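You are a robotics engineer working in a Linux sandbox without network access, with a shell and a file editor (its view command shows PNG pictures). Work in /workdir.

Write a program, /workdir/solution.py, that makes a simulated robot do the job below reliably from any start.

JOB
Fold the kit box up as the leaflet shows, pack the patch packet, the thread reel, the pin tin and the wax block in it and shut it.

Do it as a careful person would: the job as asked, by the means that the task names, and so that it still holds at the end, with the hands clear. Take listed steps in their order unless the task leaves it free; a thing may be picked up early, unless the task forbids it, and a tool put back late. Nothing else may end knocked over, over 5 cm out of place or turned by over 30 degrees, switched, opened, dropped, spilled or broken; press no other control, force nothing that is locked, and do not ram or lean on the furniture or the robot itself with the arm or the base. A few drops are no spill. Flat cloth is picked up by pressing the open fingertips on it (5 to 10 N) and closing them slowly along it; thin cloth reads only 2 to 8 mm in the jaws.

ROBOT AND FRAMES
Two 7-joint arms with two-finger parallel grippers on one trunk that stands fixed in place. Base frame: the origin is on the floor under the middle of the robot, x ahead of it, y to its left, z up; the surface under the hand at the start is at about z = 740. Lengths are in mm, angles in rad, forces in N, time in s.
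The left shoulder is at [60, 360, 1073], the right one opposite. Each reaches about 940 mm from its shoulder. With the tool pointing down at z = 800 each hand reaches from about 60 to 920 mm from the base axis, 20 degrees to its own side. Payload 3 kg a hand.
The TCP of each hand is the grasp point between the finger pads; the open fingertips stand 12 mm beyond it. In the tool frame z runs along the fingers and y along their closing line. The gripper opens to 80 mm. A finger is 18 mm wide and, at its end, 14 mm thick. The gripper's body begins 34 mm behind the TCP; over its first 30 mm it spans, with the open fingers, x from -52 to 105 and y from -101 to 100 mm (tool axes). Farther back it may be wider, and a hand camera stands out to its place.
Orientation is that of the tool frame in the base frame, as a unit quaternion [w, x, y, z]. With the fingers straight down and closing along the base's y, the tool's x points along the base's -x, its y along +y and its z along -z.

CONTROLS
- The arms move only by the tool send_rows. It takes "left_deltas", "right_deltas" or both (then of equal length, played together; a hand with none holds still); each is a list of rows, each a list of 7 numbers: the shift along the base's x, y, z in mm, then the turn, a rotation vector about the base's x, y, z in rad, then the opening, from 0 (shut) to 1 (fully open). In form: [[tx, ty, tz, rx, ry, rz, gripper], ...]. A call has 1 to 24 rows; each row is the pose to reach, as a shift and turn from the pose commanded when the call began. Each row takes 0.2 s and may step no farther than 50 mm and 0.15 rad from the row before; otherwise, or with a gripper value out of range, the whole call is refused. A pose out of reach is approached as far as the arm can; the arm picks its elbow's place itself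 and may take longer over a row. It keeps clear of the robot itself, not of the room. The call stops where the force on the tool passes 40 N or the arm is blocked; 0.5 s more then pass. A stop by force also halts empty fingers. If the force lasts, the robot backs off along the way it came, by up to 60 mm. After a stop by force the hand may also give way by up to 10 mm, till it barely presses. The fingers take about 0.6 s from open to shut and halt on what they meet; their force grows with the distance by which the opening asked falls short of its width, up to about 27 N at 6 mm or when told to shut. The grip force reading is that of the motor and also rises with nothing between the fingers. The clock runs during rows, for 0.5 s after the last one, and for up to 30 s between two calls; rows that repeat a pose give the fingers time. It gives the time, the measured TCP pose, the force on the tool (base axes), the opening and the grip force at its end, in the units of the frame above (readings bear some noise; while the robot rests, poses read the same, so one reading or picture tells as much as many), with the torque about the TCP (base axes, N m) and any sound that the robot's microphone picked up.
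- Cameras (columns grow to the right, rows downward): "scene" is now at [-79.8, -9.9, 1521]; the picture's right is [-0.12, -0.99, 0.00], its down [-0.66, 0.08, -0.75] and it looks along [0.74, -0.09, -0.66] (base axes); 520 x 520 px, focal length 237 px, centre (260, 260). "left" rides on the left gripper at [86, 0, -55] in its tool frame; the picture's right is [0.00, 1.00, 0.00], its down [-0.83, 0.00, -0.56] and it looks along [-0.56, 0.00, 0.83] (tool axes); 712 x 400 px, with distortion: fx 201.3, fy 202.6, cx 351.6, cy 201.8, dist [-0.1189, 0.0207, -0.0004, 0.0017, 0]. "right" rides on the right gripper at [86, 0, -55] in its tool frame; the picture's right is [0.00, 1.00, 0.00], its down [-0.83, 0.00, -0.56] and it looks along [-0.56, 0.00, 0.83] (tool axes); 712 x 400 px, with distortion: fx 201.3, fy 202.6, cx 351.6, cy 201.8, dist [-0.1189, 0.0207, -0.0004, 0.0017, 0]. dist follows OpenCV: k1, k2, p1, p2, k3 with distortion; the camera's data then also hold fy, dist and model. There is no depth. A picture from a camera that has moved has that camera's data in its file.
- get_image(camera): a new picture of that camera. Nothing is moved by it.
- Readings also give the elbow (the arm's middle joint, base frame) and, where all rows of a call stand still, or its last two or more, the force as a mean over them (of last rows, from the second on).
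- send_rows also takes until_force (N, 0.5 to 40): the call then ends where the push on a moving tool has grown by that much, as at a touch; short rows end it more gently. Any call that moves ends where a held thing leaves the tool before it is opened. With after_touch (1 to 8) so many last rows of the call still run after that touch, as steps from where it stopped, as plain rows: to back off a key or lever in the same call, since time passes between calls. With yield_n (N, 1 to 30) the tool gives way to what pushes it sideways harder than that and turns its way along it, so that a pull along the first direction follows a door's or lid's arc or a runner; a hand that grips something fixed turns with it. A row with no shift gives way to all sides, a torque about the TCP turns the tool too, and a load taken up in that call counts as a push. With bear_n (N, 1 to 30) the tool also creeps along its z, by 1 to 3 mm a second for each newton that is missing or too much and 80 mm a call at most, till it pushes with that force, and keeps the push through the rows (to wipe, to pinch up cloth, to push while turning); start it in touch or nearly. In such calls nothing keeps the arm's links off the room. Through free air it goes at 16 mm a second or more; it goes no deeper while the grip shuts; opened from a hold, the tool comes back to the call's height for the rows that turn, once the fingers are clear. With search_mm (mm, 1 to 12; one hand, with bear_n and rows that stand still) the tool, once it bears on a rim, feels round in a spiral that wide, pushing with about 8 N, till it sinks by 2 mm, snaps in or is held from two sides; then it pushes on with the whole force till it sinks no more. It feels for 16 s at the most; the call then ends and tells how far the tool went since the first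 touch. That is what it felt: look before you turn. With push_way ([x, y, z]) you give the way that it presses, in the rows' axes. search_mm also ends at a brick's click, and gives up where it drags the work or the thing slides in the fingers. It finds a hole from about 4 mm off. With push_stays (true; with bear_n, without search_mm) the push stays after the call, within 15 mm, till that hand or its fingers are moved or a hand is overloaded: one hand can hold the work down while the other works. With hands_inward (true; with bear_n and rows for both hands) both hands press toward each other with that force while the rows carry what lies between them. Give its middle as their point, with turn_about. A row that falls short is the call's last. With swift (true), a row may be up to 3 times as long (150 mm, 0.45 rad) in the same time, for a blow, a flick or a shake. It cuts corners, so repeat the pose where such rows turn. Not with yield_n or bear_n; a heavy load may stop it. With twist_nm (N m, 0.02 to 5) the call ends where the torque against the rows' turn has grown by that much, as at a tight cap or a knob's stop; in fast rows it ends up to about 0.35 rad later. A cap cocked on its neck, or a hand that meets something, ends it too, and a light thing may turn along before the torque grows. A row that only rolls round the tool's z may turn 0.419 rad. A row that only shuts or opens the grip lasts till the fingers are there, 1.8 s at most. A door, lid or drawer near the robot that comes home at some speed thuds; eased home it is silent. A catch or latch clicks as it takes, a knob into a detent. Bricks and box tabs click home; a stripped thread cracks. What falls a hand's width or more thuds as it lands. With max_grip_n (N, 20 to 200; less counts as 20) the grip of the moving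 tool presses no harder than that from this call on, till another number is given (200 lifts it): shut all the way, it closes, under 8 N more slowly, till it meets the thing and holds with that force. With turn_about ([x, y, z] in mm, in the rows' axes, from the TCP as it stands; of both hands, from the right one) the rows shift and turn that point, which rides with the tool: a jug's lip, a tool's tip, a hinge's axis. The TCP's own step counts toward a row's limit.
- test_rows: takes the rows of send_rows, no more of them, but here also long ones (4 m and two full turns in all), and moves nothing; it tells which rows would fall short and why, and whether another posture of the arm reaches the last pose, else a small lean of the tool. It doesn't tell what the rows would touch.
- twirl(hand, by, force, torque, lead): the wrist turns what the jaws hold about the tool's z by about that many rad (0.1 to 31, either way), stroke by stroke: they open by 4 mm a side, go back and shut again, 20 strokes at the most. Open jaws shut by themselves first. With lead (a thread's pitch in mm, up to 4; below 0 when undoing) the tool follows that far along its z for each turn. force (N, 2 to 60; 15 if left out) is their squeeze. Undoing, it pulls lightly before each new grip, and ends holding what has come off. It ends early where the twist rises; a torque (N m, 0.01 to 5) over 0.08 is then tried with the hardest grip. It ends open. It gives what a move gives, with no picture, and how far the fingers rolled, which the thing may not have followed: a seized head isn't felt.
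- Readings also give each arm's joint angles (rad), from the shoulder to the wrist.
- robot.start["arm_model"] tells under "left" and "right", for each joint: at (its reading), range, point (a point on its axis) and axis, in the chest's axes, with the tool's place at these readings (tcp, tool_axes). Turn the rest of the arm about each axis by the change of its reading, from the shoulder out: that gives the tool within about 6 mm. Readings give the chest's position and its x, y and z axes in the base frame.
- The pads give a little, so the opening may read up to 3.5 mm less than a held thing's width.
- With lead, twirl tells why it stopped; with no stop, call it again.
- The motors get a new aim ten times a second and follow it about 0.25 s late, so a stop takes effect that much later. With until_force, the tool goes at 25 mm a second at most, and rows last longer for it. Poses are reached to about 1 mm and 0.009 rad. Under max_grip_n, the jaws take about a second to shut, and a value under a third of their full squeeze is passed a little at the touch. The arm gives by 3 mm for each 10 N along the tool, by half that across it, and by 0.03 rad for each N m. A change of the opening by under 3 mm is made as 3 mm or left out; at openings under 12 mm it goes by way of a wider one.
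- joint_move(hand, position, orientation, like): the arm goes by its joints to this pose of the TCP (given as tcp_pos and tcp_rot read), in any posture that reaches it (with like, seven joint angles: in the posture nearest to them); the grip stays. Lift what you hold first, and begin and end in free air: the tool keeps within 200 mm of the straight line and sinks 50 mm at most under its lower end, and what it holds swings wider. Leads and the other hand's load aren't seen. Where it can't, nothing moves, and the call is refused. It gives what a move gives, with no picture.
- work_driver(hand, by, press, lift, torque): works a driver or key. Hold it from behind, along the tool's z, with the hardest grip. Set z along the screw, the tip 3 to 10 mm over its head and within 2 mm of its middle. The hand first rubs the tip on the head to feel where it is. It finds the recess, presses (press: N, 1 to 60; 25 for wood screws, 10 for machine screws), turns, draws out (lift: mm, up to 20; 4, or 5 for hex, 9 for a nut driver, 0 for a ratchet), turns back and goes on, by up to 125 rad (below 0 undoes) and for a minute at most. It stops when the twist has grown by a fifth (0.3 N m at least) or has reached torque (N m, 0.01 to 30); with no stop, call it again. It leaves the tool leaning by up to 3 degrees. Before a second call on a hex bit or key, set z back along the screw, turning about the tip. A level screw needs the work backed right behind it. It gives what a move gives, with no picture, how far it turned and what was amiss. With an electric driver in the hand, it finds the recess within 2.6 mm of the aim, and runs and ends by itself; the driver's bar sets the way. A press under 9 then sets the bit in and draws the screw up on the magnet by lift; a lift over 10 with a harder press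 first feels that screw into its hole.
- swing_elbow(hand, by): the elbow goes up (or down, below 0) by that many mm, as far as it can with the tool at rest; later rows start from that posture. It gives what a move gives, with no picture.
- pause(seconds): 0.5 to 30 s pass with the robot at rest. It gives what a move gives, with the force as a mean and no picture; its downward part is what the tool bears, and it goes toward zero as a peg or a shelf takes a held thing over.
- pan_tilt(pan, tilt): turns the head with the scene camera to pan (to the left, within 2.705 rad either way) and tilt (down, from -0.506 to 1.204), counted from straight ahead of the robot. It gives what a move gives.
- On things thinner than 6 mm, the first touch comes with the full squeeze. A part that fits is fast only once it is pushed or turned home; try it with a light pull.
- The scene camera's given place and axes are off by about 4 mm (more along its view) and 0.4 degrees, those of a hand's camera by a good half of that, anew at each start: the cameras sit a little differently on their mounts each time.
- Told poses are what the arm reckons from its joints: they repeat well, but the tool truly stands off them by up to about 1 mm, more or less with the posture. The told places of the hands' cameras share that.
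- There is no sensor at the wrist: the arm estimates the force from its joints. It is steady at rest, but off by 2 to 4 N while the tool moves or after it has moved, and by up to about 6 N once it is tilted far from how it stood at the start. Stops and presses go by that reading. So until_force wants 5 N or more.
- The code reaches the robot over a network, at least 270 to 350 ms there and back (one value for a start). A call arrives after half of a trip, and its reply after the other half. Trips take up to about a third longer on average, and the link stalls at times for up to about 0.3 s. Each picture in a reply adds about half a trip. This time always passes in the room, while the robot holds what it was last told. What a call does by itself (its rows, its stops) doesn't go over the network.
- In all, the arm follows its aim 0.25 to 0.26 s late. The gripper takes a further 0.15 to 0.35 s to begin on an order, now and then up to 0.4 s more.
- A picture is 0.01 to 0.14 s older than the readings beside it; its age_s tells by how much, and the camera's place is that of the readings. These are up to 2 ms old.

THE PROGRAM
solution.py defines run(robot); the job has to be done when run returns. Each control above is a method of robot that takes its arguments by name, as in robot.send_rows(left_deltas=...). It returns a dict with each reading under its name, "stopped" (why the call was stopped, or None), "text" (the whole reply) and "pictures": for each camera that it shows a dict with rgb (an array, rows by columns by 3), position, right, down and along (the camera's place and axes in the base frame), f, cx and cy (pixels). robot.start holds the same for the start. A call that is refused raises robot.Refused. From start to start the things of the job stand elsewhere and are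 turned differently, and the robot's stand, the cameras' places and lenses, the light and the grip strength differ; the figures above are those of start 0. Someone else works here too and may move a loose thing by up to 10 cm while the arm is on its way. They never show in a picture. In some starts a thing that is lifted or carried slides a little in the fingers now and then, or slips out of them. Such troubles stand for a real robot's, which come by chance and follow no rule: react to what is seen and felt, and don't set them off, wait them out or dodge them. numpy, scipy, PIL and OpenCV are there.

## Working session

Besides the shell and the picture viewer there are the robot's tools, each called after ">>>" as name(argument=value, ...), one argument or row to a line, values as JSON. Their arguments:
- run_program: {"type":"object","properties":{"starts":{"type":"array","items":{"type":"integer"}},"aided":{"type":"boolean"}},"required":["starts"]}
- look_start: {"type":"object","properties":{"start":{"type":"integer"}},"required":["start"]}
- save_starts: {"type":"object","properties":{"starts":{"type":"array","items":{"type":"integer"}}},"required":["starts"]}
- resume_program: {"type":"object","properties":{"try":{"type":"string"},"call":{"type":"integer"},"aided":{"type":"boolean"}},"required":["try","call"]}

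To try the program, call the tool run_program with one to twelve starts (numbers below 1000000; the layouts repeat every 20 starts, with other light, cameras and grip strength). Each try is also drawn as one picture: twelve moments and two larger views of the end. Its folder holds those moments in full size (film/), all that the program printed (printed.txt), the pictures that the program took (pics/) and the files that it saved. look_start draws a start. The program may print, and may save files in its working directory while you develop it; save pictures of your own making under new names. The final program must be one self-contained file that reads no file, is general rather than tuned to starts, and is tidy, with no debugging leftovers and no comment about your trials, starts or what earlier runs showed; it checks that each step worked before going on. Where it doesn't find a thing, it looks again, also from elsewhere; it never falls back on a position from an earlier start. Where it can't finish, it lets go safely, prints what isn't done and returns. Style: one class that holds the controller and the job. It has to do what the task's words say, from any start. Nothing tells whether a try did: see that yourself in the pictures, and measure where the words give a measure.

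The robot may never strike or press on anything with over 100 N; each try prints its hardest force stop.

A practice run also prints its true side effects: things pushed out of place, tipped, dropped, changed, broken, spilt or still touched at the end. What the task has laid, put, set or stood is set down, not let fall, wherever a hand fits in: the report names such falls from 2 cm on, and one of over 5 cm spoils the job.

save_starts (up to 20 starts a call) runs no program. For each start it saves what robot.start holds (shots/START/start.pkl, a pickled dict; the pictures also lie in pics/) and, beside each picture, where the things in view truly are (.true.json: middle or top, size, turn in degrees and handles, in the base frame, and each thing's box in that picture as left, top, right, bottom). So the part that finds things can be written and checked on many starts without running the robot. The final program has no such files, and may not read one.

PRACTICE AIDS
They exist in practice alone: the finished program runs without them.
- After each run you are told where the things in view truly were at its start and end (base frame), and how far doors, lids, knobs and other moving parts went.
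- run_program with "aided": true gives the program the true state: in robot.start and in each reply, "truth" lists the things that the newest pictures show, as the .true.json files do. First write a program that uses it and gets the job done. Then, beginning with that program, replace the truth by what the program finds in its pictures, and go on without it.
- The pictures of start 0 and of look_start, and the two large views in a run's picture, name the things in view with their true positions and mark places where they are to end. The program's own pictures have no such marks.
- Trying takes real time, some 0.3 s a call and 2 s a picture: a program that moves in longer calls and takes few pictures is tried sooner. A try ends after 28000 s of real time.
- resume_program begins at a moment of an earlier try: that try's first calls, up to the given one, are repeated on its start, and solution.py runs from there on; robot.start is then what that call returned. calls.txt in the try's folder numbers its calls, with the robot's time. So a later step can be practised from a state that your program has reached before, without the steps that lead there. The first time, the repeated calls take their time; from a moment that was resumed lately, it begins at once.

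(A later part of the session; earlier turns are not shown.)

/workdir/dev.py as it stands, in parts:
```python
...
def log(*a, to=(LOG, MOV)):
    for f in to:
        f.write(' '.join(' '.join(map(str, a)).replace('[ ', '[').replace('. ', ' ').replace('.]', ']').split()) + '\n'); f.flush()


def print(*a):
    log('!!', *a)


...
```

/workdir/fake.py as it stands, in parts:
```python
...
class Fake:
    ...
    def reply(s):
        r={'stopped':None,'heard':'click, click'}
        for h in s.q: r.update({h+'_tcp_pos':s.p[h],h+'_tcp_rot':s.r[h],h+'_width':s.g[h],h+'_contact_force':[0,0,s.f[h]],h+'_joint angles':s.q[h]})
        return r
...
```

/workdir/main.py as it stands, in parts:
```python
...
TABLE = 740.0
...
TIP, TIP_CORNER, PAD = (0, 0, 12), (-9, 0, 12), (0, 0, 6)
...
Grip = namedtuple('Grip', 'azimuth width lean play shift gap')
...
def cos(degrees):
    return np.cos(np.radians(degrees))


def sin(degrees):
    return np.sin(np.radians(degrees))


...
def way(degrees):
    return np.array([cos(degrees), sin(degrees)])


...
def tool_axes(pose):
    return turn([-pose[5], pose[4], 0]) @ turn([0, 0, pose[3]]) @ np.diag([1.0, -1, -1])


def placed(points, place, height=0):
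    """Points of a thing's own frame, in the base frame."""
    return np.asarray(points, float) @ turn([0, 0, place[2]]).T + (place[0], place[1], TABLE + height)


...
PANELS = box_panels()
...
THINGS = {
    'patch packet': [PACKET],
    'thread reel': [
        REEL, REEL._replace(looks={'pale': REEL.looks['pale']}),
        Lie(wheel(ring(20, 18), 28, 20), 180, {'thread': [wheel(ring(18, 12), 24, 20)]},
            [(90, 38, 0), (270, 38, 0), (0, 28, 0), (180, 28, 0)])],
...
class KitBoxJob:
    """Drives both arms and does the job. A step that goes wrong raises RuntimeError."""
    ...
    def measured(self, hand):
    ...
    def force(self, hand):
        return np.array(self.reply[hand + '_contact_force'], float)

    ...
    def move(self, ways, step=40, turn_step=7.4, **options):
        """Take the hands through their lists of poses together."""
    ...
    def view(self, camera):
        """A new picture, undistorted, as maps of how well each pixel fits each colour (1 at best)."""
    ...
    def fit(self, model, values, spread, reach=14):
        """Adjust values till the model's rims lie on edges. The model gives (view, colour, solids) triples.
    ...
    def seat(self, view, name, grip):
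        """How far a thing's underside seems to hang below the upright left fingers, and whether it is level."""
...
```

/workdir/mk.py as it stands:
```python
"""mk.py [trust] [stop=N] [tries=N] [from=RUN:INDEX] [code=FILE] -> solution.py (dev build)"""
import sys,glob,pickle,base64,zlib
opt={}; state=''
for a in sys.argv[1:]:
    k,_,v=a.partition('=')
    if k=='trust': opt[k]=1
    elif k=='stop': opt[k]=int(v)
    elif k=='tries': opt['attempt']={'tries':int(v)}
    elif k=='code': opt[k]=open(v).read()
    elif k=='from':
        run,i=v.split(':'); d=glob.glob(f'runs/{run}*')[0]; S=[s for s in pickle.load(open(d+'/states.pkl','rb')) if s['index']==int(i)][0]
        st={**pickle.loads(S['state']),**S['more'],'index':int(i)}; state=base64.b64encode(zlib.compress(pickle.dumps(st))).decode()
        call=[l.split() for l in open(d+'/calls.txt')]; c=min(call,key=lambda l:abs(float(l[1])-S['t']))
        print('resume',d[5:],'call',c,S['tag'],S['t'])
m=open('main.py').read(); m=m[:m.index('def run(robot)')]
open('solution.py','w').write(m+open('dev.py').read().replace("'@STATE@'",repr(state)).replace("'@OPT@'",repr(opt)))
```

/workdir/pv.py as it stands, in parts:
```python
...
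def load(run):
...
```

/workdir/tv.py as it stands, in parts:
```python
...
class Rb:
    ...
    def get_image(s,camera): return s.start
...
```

```bash
cd /workdir && cp main.py solution.py; cat runs/093_start84/moves.txt
```

```text
R [561.5 -162.7 926.1 270.6 -0 -10.1 29.8] [0.5 1.8 -0.7] L [476.8 138.8 802.4 90.6 -0.7 43.1 0 ] [-3.3 1.7 8.8] None
now [473 49 -178] 0 WT89 FW90 IW90 LS89 LLW90 RS89 LF71 LBE91 BW16
now [473 49 -178] 0 WT89 FW90 IW90 LS89 LLW90 RS89 LF71 LBE91 BW16
now [473 49 -178] 0 WT89 FW90 IW90 LS89 LLW90 RS89 LF71 LBE91 RBE92
{'kit box left lid wing': (89.5, [561.0, -151.0, 795.0]), 'kit box lid flap': (71.1, [481.0, -231.0, 816.0]), 'kit box lid': (-0.9, [479.0, -156.0, 775.0]), 'kit box back wall': (15.8, [476.0, -57.0, 748.0])}
```

```bash
cd /workdir && for d in $(ls -d runs/0[4-9]*); do if [ -f $d/moves.txt ]; then a=$(grep -E "^[0-9.]+ (fold_back_wall|stand_lid:[0-9]+<fold_back_wall)" $d/moves.txt | sed -E 's/.*\| //' | grep -oE "BW[0-9]+" | tr '\n' ' '); [ -n "$a" ] && echo $d $a; fi; done | tail -40
```

```text
runs/063_start7 BW84 BW89 BW42 BW42 BW42
runs/063_start8 BW85 BW90 BW42 BW42 BW42
runs/064_start20 BW85 BW90 BW42
runs/064_start21 BW85 BW89 BW42
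runs/064_start23 BW84 BW89 BW41 BW41
runs/064_start24 BW84 BW89 BW41 BW41
runs/064_start25 BW85 BW90 BW42
runs/064_start26 BW85 BW90 BW42
runs/064_start27 BW84 BW89 BW41
runs/064_start29 BW86 BW90 BW42
runs/064_start36 BW85 BW90 BW42 BW42
runs/064_start37 BW85 BW90 BW42
runs/064_start39 BW85 BW90 BW42
runs/064_start8 BW85 BW90 BW42
runs/067_start10 BW85 BW90 BW42 BW42 BW42
runs/067_start11 BW85 BW90 BW42
runs/067_start15 BW84 BW89 BW41
runs/067_start18 BW84 BW89 BW41
runs/067_start20 BW85 BW90 BW42 BW42 BW42
runs/067_start23 BW84 BW89 BW41
runs/067_start24 BW84 BW89 BW41
runs/067_start37 BW86 BW90 BW42
runs/067_start6 BW85 BW90 BW41
runs/067_start9 BW85 BW90 BW42
runs/074_start50 BW85 BW89 BW41
runs/074_start51 BW85 BW90 BW42
runs/074_start52 BW85 BW90 BW42
runs/074_start53 BW85 BW90 BW41
runs/074_start54 BW85 BW90 BW42
runs/074_start55 BW84 BW90 BW41
runs/074_start56 BW85 BW90 BW42
runs/074_start57 BW84 BW90 BW42
runs/074_start58 BW84 BW89 BW41
runs/074_start59 BW84 BW89 BW42
runs/079_start42 BW86 BW90 BW42
runs/079_start64 BW85 BW90 BW42
runs/079_start69 BW86 BW90 BW42
runs/080_start42 BW85 BW90 BW42
runs/080_start56 BW84 BW90 BW41
runs/080_start69 BW85 BW90 BW42
```

```bash
cd /workdir; grep -l "back wall stands" runs/*/printed.txt runs/*/log.txt; cat runs/091_start81/printed.txt runs/091_start83/printed.txt
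```

```text
runs/091_start84/printed.txt
pack patch packet: the patch packet is not seen over the box
pack patch packet: the patch packet has slid in the fingers
pack thread reel: the thread reel has slid in the fingers
The box is packed and shut.
clear_table : stopped in row 4 (left hand): the held thing left the tool; the commanded pose is now the measured one
turn_box : it found no way there; nothing moved
The box is packed and shut.
```

```bash
cd /workdir && grep -n pause runs/091_start81/calls.txt; python3 - <<'EOF'
import glob, json
fs=sorted(glob.glob('runs/091_start81/pics/*.json'), key=lambda f:int(f.split('/')[-1].split('_')[0]))
print(' '.join(f"{f.split('/')[-1][:-5]}{[round(v) for v in json.load(open(f))['position']]}".replace(', ',',') for f in fs[-95:-45]))
EOF
```

```text
170:170 374.3 s pause
189:189 424.8 s pause
515:515 1110.2 s pause
761:761 1583.7 s pause
765:765 1598.5 s pause
388_left[421,90,937] 396_left[442,42,936] 401_left[539,93,936] 408_left[538,93,936] 416_left[520,41,936] 421_left[633,-67,936] 429_left[633,-67,937] 441_left[631,-67,936] 446_left[616,-60,936] 453_left[615,-60,937] 460_left[615,-61,936] 465_left[324,-75,937] 472_left[323,-75,937] 484_left[325,-73,936] 489_left[339,-69,937] 496_left[338,-69,937] 503_left[337,-69,936] 508_right[598,-302,935] 514_right[598,-302,936] 527_right[600,-303,936] 532_right[602,-304,935] 538_right[602,-304,936] 549_right[529,-201,936] 552_left[473,174,1006] 577_left[583,101,976] 580_left[384,167,1097] 582_left[385,172,1096] 584_left[555,172,1096] 586_left[617,270,899] 588_left[617,270,842] 592_left[617,271,808] 596_left[494,330,877] 598_left[502,135,876] 612_left[383,166,1096] 614_left[510,9,976] 616_left[424,11,976] 618_left[519,149,976] 620_left[384,170,1097] 622_left[555,170,1096] 624_left[621,265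,898] 626_left[622,265,841] 630_left[621,266,809] 634_left[522,193,877] 647_left[393,41,1095] 649_left[509,9,976] 651_left[423,10,976] 653_left[517,149,977] 655_left[385,170,1096] 657_left[555,170,1096] 659_left[622,264,899]
```

```bash
cd /workdir && python3 -c "
from PIL import Image, ImageDraw
d='runs/091_start81/pics/'
n=['580_left','592_left','596_left','598_left','612_left','634_left']
W=Image.new('RGB',(712*2,400*3))
for i,k in enumerate(n):
    im=Image.open(d+k+'.png').convert('RGB'); ImageDraw.Draw(im).text((5,5),k,fill='yellow'); W.paste(im,(712*(i%2),400*(i//2)))
W.save('v/a.png')
"
```

```text
(no output)
```

View /workdir/v/a.png

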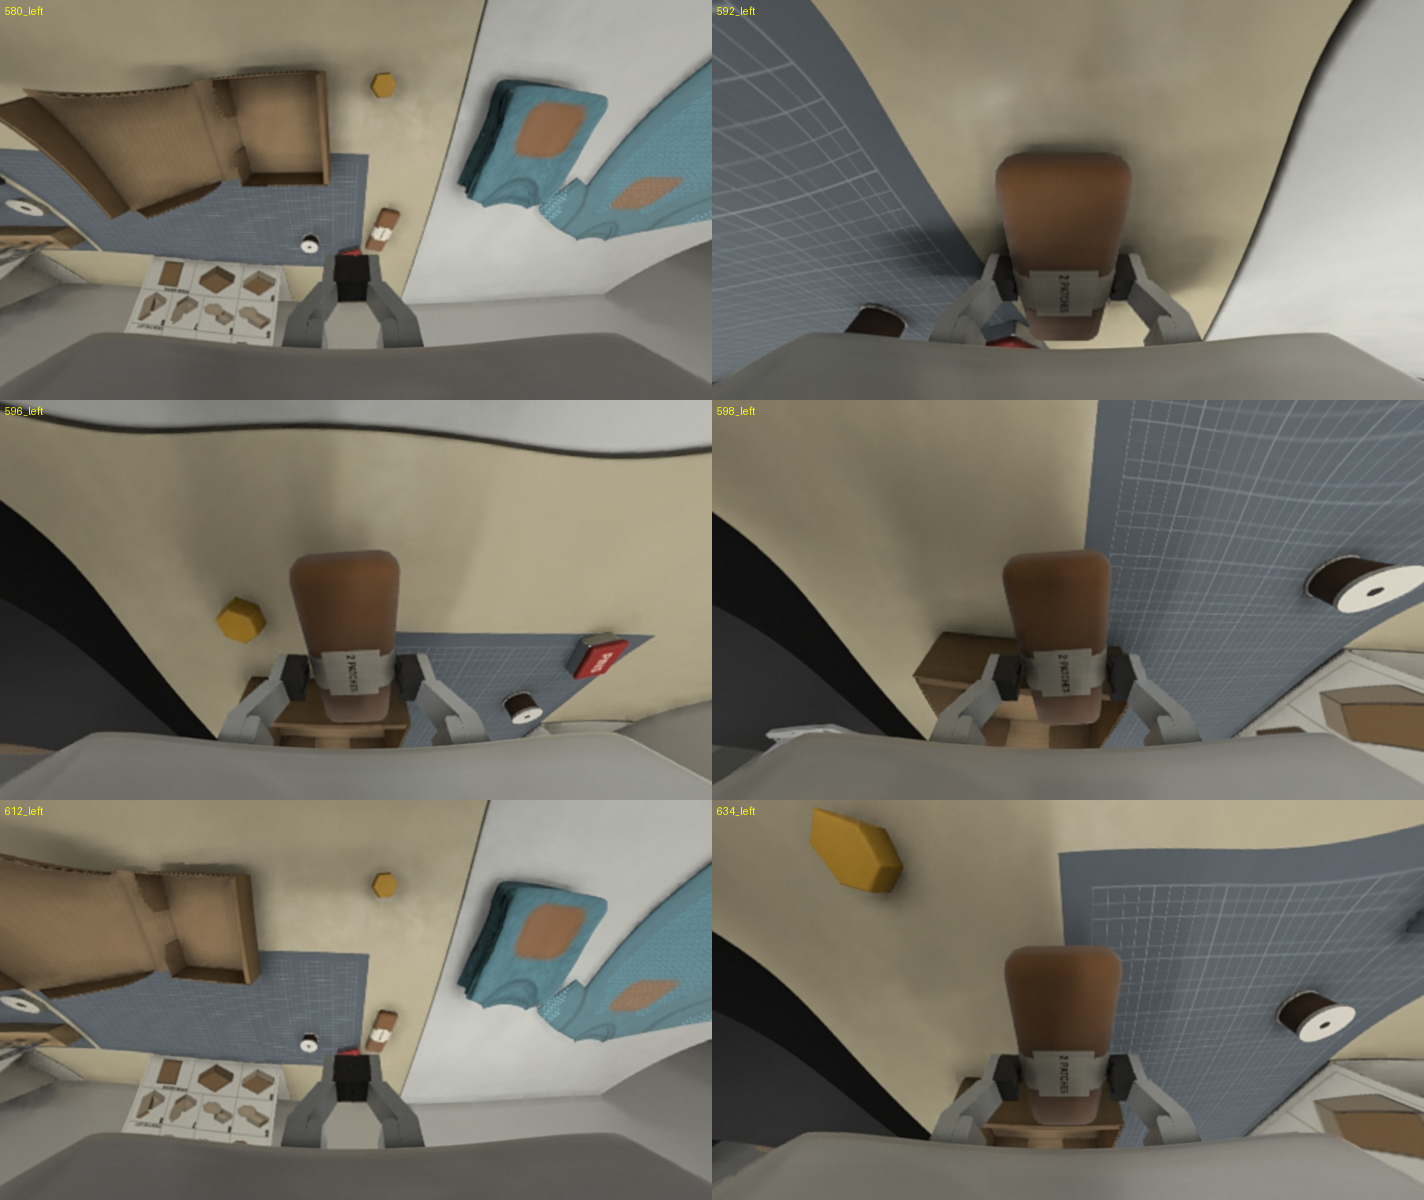

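```bash
cd /workdir && sed -n 515,548p runs/091_start81/calls.txt | tr '\n' ';'; cat > c84.py <<'EOF'
log('L', self.measured(L), self.force(L), self.reply['stopped'])
def show(tag):
    for c in ('scene', 'left'):
        self.robot.get_image(camera=c)
    log(tag, self.measured(L), self.force(L), {n: (t['centre'], t.get('tilt'), t.get('yaw')) for n, t in self.robot.T.items() if n in ('kit box', 'patch packet', 'kit box wall top')})
show('now')
self.aim[L][6] = 0
p = self.aim[L].copy()
for k in range(4):
    p = p.copy(); p[:2] -= 25 * way(p[3])
    self.move({L: [p]}, 25)
    show(k)
EOF
python3 mk.py code=c84.py
```

```text
515 1110.2 s pause;516 1115.5 s send_rows;517 1116.8 s send_rows;518 1118.4 s send_rows;519 1120.8 s send_rows;520 1122.1 s send_rows;521 1124.9 s send_rows;522 1125.3 s get_image;523 1130.2 s send_rows;524 1133.7 s send_rows;525 1134.0 s get_image;526 1135.4 s send_rows;527 1135.7 s get_image;528 1137.8 s send_rows;529 1138.1 s get_image;530 1141.5 s send_rows;531 1141.8 s get_image;532 1144.3 s send_rows;533 1144.7 s get_image;534 1147.1 s send_rows;535 1149.4 s send_rows;536 1150.6 s send_rows;537 1150.9 s get_image;538 1152.7 s send_rows;539 1157.8 s send_rows;540 1159.2 s send_rows;541 1159.6 s get_image;542 1162.5 s send_rows;543 1162.8 s get_image;544 1169.5 s send_rows;545 1170.5 s send_rows;546 1171.8 s send_rows;547 1173.0 s send_rows;548 1177.0 s send_rows;
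```

>>> resume_program(
  try="091_start81",
  call=541,
  aided=true,
)

```text
start 81: the program ran to its end; ended at 1170 s after 14 calls; force stops 1, the hardest at 41 N; side effects: kit patches is still touched; picture: runs/094_start81/film.png
truly, at the start (base frame, mm): kit box middle [678.0, -190.0, 741.0], turned 176.0 degrees; patch packet middle [643.0, 196.0, 750.0], turned -51.0 degrees; kit box inside top [678.0, -192.0, 743.0], turned 176.0 degrees; thread reel middle [534.0, -10.0, 754.0], turned -151.0 degrees; pin tin middle [650.0, 69.0, 749.0], turned -70.0 degrees; wax block middle [408.0, 36.0, 749.0], turned 68.0 degrees; kit box right back ear middle [558.0, -288.0, 741.0], turned to 0.0 degrees (shut 90.0, open 0.0); kit box right lid wing middle [561.0, -395.0, 741.0], turned to 0.0 degrees (shut 90.0, open 0.0); kit box back wall middle [670.0, -297.0, 741.0], turned to -0.0 degrees (shut 90.0, open 0.0); kit box lid middle [662.0, -399.0, 741.0], turned to 0.0 degrees (shut 90.0, open 0.0); kit box right side middle [566.0, -182.0, 741.0], turned to 0.0 degrees (shut 90.0, open 0.0); kit box lid flap middle [655.0, -496.0, 741.0], turned to 0.0 degrees (shut 90.0, open 0.0); kit box left back ear middle [782.0, -305.0, 741.0], turned to 0.0 degrees (shut 90.0, open 0.0); kit box left lid wing middle [764.0, -410.0, 741.0], turned to 0.0 degrees (shut 90.0, open 0.0); kit box inner wall middle [690.0, -26.0, 741.0], turned to -0.0 degrees (shut 90.0, open 0.0); kit box right front ear middle [574.0, -75.0, 741.0], turned to -0.0 degrees (shut 90.0, open 0.0)
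truly, at the end (base frame, mm): kit box middle [481.0, 57.0, 742.0], turned -180.0 degrees; patch packet middle [503.0, 145.0, 818.0], turned -87.0 degrees; kit box inside top [481.0, 55.0, 743.0], turned -180.0 degrees; thread reel middle [741.0, 79.0, 754.0], turned -151.0 degrees; pin tin middle [781.0, 178.0, 749.0], turned -70.0 degrees; wax block middle [401.0, 217.0, 749.0], turned 69.0 degrees; kit box wall top middle [480.0, 135.0, 793.0], turned to 88.1 degrees (shut 90.0, open 0.0); kit box front wall middle [480.0, 139.0, 767.0], turned to 89.4 degrees (shut 90.0, open 0.0); kit box inner wall middle [480.0, 132.0, 768.0], turned to 91.0 degrees (shut 90.0, open 0.0); kit box left side middle [567.0, 57.0, 767.0], turned to 90.0 degrees (shut 90.0, open 0.0); kit box right side middle [394.0, 57.0, 767.0], turned to 90.0 degrees (shut 90.0, open 0.0); kit box left back ear middle [539.0, -22.0, 767.0], turned to 88.2 degrees (shut 90.0, open 0.0); kit box right back ear middle [423.0, -22.0, 767.0], turned to 89.0 degrees (shut 90.0, open 0.0); kit box back wall middle [481.0, -50.0, 742.0], turned to -0.0 degrees (shut 90.0, open 0.0); kit box lid flap middle [482.0, -250.0, 742.0], turned to -0.0 degrees (shut 90.0, open 0.0); kit box lid middle [482.0, -152.0, 742.0], turned to 0.0 degrees (shut 90.0, open 0.0)
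truly, parts that move: kit box right back ear turns from 90 (shut) to 0 (open) degrees: 0 at the start, -69.4 to 169.8 on the way, 89 at the end; kit box right lid wing turns from 90 (shut) to 0 (open) degrees: 0 at the start, 0 to 0.1 on the way, 0.1 at the end; kit box back wall turns from 90 (shut) to 0 (open) degrees: -0 at the start, -1.3 to 0.3 on the way, -0 at the end; kit box lid turns from 90 (shut) to 0 (open) degrees: 0 at the start, -0.3 to 0.2 on the way, 0 at the end; kit box right side turns from 90 (shut) to 0 (open) degrees: 0 at the start, 0 to 158 on the way, 90 at the end; kit box lid flap turns from 90 (shut) to 0 (open) degrees: 0 at the start, 0 to 0.1 on the way, -0 at the end; kit box left back ear turns from 90 (shut) to 0 (open) degrees: 0 at the start, -68 to 168.8 on the way, 88.2 at the end; kit box left lid wing turns from 90 (shut) to 0 (open) degrees: 0 at the start, 0 to 0.1 on the way, 0.1 at the end
```

```bash
cd /workdir && cp main.py solution.py; grep -v "<module>" runs/094_start81/moves.txt
```

```text
L [498.5 243.8 833.3 92.8 0.2 0.4 45.4] [0.9 -2 -2.6] None
now [498.5 243.8 833.3 92.8 0.2 0.4 45.4] [0.9 -2 -2.6] {'kit box': ([481.0, 57.0, 742.0], 0, -180.0), 'patch packet': ([498.0, 245.0, 818.0], 0, -87.0), 'kit box wall top': ([480.0, 135.0, 793.0], None, None)}
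0 [499.8 218.9 833.2 92.8 0.2 0.4 45.4] [-0.3 -1.6 -0.9] {'kit box': ([481.0, 57.0, 742.0], 0, -180.0), 'patch packet': ([499.0, 220.0, 818.0], 0, -87.0), 'kit box wall top': ([480.0, 135.0, 793.0], None, None)}
1 [500.9 193.6 833.6 92.8 0.2 0.4 45.4] [-0.8 -1.1 -0.9] {'kit box': ([481.0, 57.0, 742.0], 0, -180.0), 'patch packet': ([501.0, 195.0, 818.0], 0, -87.0), 'kit box wall top': ([480.0, 135.0, 793.0], None, None)}
2 [501.9 169.2 833.3 92.8 0.2 0.4 45.4] [-0.6 -2.8 -0.7] {'kit box': ([481.0, 57.0, 742.0], 0, -180.0), 'patch packet': ([502.0, 171.0, 818.0], 0, -87.0), 'kit box wall top': ([480.0, 135.0, 793.0], None, None)}
3 [503.5 144 833.1 92.8 0.3 0.3 45.4] [0.8 -2 -2.6] {'kit box': ([481.0, 57.0, 742.0], 0, -180.0), 'patch packet': ([503.0, 145.0, 818.0], 0, -87.0), 'kit box wall top': ([480.0, 135.0, 793.0], None, None)}
```

```bash
cd /workdir && python3 -c "
from PIL import Image, ImageDraw
import numpy as np
d='runs/091_start81/pics/'
n=['596_left','598_left','634_left']
W=Image.new('RGB',(1400,1000))
for i,k in enumerate(n):
    im=Image.open(d+k+'.png').convert('RGB').crop((190,140,470,350)).resize((700,500),Image.LANCZOS)
    im=Image.fromarray((255*(np.asarray(im)/255.)**0.65).astype('uint8'))
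    ImageDraw.Draw(im).text((5,5),k,fill='yellow'); W.paste(im,(700*(i%2),500*(i//2)))
im=Image.open(d+'584_left.png').convert('RGB').crop((0,20,448,340)).resize((700,500),Image.LANCZOS); W.paste(im,(700,500))
W.save('v/a.png')
"
```

```text
(no output)
```

View /workdir/v/a.png

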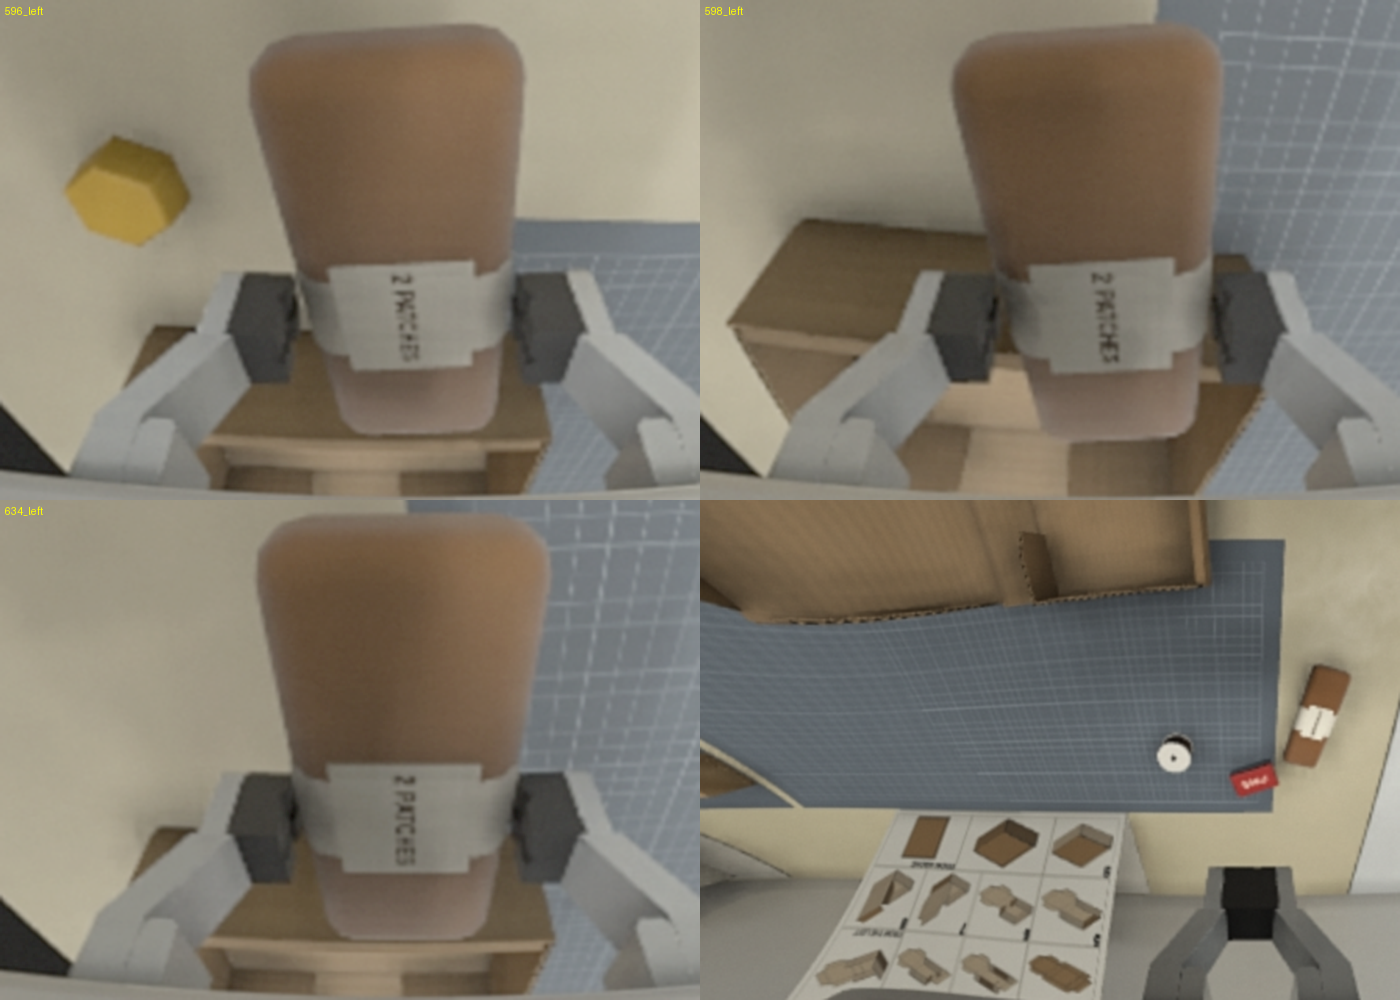

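```bash
cd /workdir && python3 - <<'EOF'
import json, numpy as np, cv2
np.set_printoptions(precision=1, suppress=True)
def ray(k,u,v,z):
    c=json.load(open(f'runs/091_start81/pics/{k}_left.json'))
    K=np.array([[c['f'],0,c['cx']],[0,c.get('fy',c['f']),c['cy']],[0,0,1]])
    p=cv2.undistortPointsIter(np.array([[[190+u/2.5,140+v/2.381]]]),K,np.array(c['dist']),None,None,(3,100,1e-9))[0,0]
    d=p[0]*np.array(c['right'])+p[1]*np.array(c['down'])+np.array(c['along'])
    o=np.array(c['position']); return o+d*(740+z-o[2])/d[2]
for k in (592,596,598,630,634):
    c=json.load(open(f'runs/091_start81/pics/{k}_left.json')); print(k,c['position'],c['along'])
print('596 bottom',ray(596,155,327,0),'top',ray(596,205,437,54),ray(596,550,437,54))
print('598 bottom',ray(598,105,220,0),ray(598,545,255,0),'top',ray(598,30,325,54),ray(598,520,370,54))
print('598 packet far end',ray(598,425,440,82),'near',ray(598,390,27,80))
print('596 packet far end',ray(596,425,434,82),'near',ray(596,390,27,80))
print('634 bottom',ray(634,155,328,0),'top',ray(634,205,440,54),ray(634,553,440,54))
EOF
python3 - <<'EOF'
a=[l.split() for l in open('/workdir/runs/091_start81/calls.txt')]
b=[l.split() for l in open('/workdir/runs/094_start81/calls.txt')]
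print(len(a),len(b),b[:2])
EOF
```

```text
592 [617.0, 270.6, 808.0] [0.5425, -0.1334, -0.8294]
596 [494.0, 329.9, 876.6] [0.0248, -0.557, -0.8302]
598 [502.3, 134.8, 876.1] [0.0242, -0.5572, -0.8301]
630 [621.0, 265.6, 808.9] [0.5487, -0.1073, -0.8292]
634 [521.6, 193.4, 876.9] [-0.0392, -0.5537, -0.8318]
596 bottom [386.6 127.2 740. ] top [428.5 135.3 794. ] [555.5 144.6 794. ]
598 bottom [393.1   2.8 740. ] [563.6  -6.7 740. ] top [396.8   8.1 794. ] [543.1  -2.2 794. ]
598 packet far end [512.8  11.6 822. ] near [501.5 114.5 820. ]
596 packet far end [504.4 209.  822. ] near [493.2 309.5 820. ]
634 bottom [391.7   3.6 740. ] top [433.8   5.1 794. ] [563.1   0.6 794. ]
771 555 [['1', '3.1', 's', 'send_rows'], ['2', '4.9', 's', 'send_rows']]
```

```bash
cd /workdir && cat se.py; cat ld2.py | head -40; grep -h " seat " runs/0[7-9]*/log.txt | awk '{print $3}' | sort -n | awk '{printf "%d ", $1}' | tr ' ' '\n' | uniq -c | tr '\n' ';'
```

```text
import pv,glob,re,numpy as np,multiprocessing as mp
from main import *
np.set_printoptions(precision=1,suppress=True,linewidth=200)
def seat(self,view,name,grip,spread,first=(0,0)):
    pose = self.measured(L); tip = pose[:3] + tool_axes(pose) @ TIP
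    def model(values):
        place = (*(tip[:2] + values[0] * way(pose[3])), pose[3] - grip.azimuth)
        return [(view, colour, [placed(solid, place, tip[2] - TABLE - grip.gap - values[1]) for solid in solids]) for colour, solids in self.lie[name].looks.items()]
    v,s=self.fit(model, first, spread, 24); return [*v,s*10]
def one(run):
    P=pv.load(run); txt=open(f'runs/{run}/moves.txt').read(); out=[]
    for m in re.finditer(r'p(\d+) seat \S+ \S+ \[(.*?)\] (\d+)',txt):
        p=P[int(m[1])]; j,c=pv.job(p); v=j.view(L); n=j.gripped[L]; g=Grip(j.lie[n].grips[0][0],0,0,0,0,2); t=np.array(m[2].split(),float)
        out.append((run,int(m[1]),n,p['where'][:4],t[[0,2]],int(m[3]),np.array([seat(j,v,n,g,s) for s in((12,1),(1,12),(12,12))])))
    return out
if __name__=='__main__':
    O=sum(mp.Pool(2).map(one,[d[5:] for k in('074','079') for d in glob.glob(f'runs/{k}_*')]),[]); D={}
    for o in O:
        if o[3]=='pick': b=o; continue
        dt=o[4]-b[4]; d=o[6].copy(); d[:,:2]-=b[6][:,:2]
        if np.abs(dt).max()>2.5 or o[5]>5: print(*o[:3],dt,o[5],*d)
        else: D.setdefault(o[2],[]).append(d)
    for n,d in D.items(): d=np.array(d); print(n,len(d),'max',*np.abs(d[:,:,:2]).max(0),'min share',d[:,:,2].min(0))
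import pv,ov,glob,cv2,numpy as np
from main import *
np.set_printoptions(precision=0,suppress=True,linewidth=220)
def showing(self,view,panel,low,angle):
    still = self.box_solids(**{panel: low - 1}); out=[]
    for solid, before in zip(self.box_solids(**{panel: angle}), still):
        blends, normals = self.rim(view, [solid], outer=False) if np.any(solid != before) else ([], [])
        if len(blends):
            across = self.project(view, blends @ solid)[0][:, None] + normals[:, None] * [[-1.5], [1.5]]
            card = np.clip(-np.diff(sample(view['card'], across))[:, 0], 0, 1)
            light = np.clip(np.diff(sample(view['light'], across))[:, 0] / 0.2, -1, 1)
            edge = np.unique(normals, axis=0, return_inverse=True)[1].ravel()
            out.append(card.sum() - (sample(view['card'], self.project(view, blends @ solid)[0][:, None] + normals[:, None] * [[-4]])<0).sum() + np.abs(np.bincount(edge, light)).sum())
    return sum(out)
A=np.arange(70,97.5,1); print('     ',A)
for s in range(50,60):
    p=pv.load(f'074_start{s}')[-1]; j,c=pv.job(p); v=j.view(L); y=np.array([showing(j,v,'lid',0,a) for a in A]); j.fold['lid']=A[y.argmax()]; j.fit_box(v,j.box); z=np.array([showing(j,v,'lid',0,a) for a in A]); print(s,np.array([y[A<85].max(),y[A>=85].max(),z[A<85].max(),z[A>=85].max()]))
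    if s==57:
        ims=[]
        for a in (None,78,93):
            im=cv2.convertScaleAbs(ov.undist(c,L),alpha=1.25)
            if a: ov.wire(im,v,j.box_solids(lid=a))
            ims.append(im[0:500,280:850])
        cv2.imwrite('v/a.png',np.hstack(ims))
      1 -26;      6 -3;     19 -2;     28 -1;     52 0;     42 1;     52 2;     39 3;      8 4;      1 5;      1 10;      3 11;      1 14;
```

```bash
cd /workdir && cat pv.py; grep -H " seat " runs/0[7-9]*/log.txt | awk '$3>4.5 || $3<-4 || $4<0.3 || $NF>4' | head -30; cat > s81.py <<'EOF'
import json, numpy as np, cv2, main, sys
from main import *
from PIL import Image
np.set_printoptions(precision=1,suppress=True,linewidth=200)
def load(run,k):
    c=json.load(open(f'runs/{run}/pics/{k:03d}_left.json')); c['rgb']=np.asarray(Image.open(f'runs/{run}/pics/{k:03d}_left.png').convert('RGB')); return c
def setup(j,c,width):
    A=np.array([c['right'],c['down'],c['along']]); a=np.radians(34.0); T=np.array([[0,1,0],[-np.cos(a),0,-np.sin(a)],[-np.sin(a),0,np.cos(a)]])
    M=A.T@T; pos=np.array(c['position'])-M@[86,0,-55]; q=np.roll(Rotation.from_matrix(M).as_quat(),1)
    j.reply={'left_tcp_pos':pos,'left_tcp_rot':q,'left_width':width,'right_tcp_pos':[450,-430,992],'right_tcp_rot':[0,0,1,0],'right_width':80}
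    j.picture=lambda cam:c
def job(run,k,box):
    j=KitBoxJob.__new__(KitBoxJob); j.aim={}; j.mount={L:np.zeros(6)}; j.card_colour={}; j.box=np.array(box,float); j.fold=dict.fromkeys(PANELS,90.); j.fold.update({'floor':0,'back wall':42,'lid':0,'lid flap':72})
    j.lie={n:l[0] for n,l in THINGS.items()}
    setup(j,load(run,k),0); j.view(L); return j
if __name__=='__main__':
    run='091_start81'; j=job(run,580,(474,47,182)); g=Grip(0,46,0,0,0,2)
    for k in (592,596,598,630,634):
        setup(j,load(run,k),45); v=j.view(L); self=j; name='patch packet'
        pose = self.measured(L); tip = pose[:3] + tool_axes(pose) @ TIP
        def model(values):
            place = (*(tip[:2] + values[0] * way(pose[3])), pose[3] - g.azimuth)
            return [(v, colour, [placed(solid, place, tip[2] - TABLE - values[1]) for solid in solids]) for colour, solids in self.lie[name].looks.items()]
        print(k,j.seat(v,name,g),[np.array([*r[0],r[1]*100]) for r in (j.fit(model,(0,s),(1,12),24) for s in (2,8,14,20))])
EOF
python3 s81.py
```

```text
"""pv.py run picks [cols] [scale] [w]: program's pictures (undistorted) with the believed model; also a loader"""
import sys,glob,pickle,json,numpy as np,cv2,ov,ds
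from main import *
def load(run):
    d=glob.glob(f'runs/{run}*')[0]; P=pickle.load(open(d+'/pics.pkl','rb')); fs=[f for f in sorted(glob.glob(d+'/pics/*.png'),key=lambda f:int(f.split('/')[-1].split('_')[0])) if '/000_' not in f]
    more=pickle.load(open(d+'/states.pkl','rb'))[-1]['more']
    meta=[json.load(open(f[:-4]+'.json')) for f in fs]; k=0
    for p in P:
        for i in range(k,len(fs)):
            if fs[i].endswith(p['cam']+'.png') and np.allclose(meta[i]['position'],p['position'],atol=.06): p['file']=fs[i]; k=i+1; break
        p['run']=d[5:8]; p['more']=more
    return P
def job(p,cls=KitBoxJob):
    c=ds.load(p['file']); j=cls(ds.Rb({**p['reply'],'pictures':{p['cam']:c}})); j.__dict__.update(pickle.loads(p['state'])); j.__dict__.update(p['more']); j.lie.update({n:THINGS[n][k] for n,k in j.__dict__.get('lies',{}).items()}); return j,c
def tbox(p): t=p['T']['kit box']; return np.array([*t['centre'][:2],t['yaw']])
if __name__=='__main__':
    a=sys.argv; P=load(a[1]); cols=int(a[3]) if len(a)>3 else 3; sc=float(a[4]) if len(a)>4 else .55; ims=[]
    for i in map(int,a[2].split(',')):
        p=P[i]; j,c=job(p); v=j.view(p['cam']); im=cv2.convertScaleAbs(ov.undist(c,p['cam']),alpha=1.25)
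        if len(a)>5: ov.wire(im,v,j.box_solids())
        im=cv2.resize(im[:560,130:970] if p['cam']!='scene' else np.pad(im[110:670],((0,0),(30,30),(0,0))),None,fx=sc,fy=sc,interpolation=cv2.INTER_AREA); cv2.putText(im,f"{i} {p['tag']}",(5,14),0,.45,(0,0,255),1); ims.append(im)
    while len(ims)%cols: ims.append(ims[0]*0)
    cv2.imwrite('v/a.png',np.vstack([np.hstack(ims[i:i+cols]) for i in range(0,len(ims),cols)]))
runs/074_start50/log.txt:p88 seat 0.6 0.18 [-0.9 -0.5 0.8] 0
runs/074_start50/log.txt:p108 seat -26.0 0.23 [-1 -0.3 73.5] 0
runs/074_start52/log.txt:p111 seat 5.1 0.80 [-1.6 -0.3 9 ] 1
runs/074_start56/log.txt:p118 seat 10.9 0.42 [-0.3 0.1 18.2] 0
runs/074_start56/log.txt:p119 seat 11.6 0.54 [-0.4 -0.2 18.7] 0
runs/079_start69/log.txt:p134 seat 11.6 0.29 [-2.6 0.8 19.5] 0
runs/079_start69/log.txt:p135 seat 11.6 0.32 [-2.5 0.9 19.6] 1
runs/080_start69/log.txt:p94 seat 14.4 0.46 [-8.4 1 19.2] 0
runs/086_start56/log.txt:p69 seat -0.1 1.00 [1.1 0.2 4.5] 180
592 (np.float64(4.285021051013093), np.True_) [array([-0.8,  4.3, 66.9]), array([-0.8,  4.3, 66.9]), array([-0.8,  4.3, 66.9]), array([-0.8,  4.3, 66.9])]
596 (np.float64(-0.4033392295744631), np.True_) [array([ 0.1, -0.4, 26.4]), array([ 0.1, -0. , 26.9]), array([-2.2, 15.6, 34.3]), array([-2.2, 15.6, 34.3])]
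598 (np.float64(-1.9844254225748108), np.True_) [array([ 1. , -2. , 27.5]), array([-2.2, 15. , 32.9]), array([-2.2, 15.5, 32.1]), array([-2.2, 15.6, 33.6])]
630 (np.float64(5.126299226305268), np.True_) [array([-1.2,  5.1, 66.9]), array([-1.2,  5.1, 67.7]), array([-1.2,  5.1, 67.7]), array([-1.2,  5.2, 67.7])]
634 (np.float64(-1.562417628029798), np.False_) [array([ 0.6, -1.6, 21.4]), array([-1.3, 14.6, 42.1]), array([-1.3, 14.7, 42.1]), array([-1.3, 14.8, 42.1])]
```

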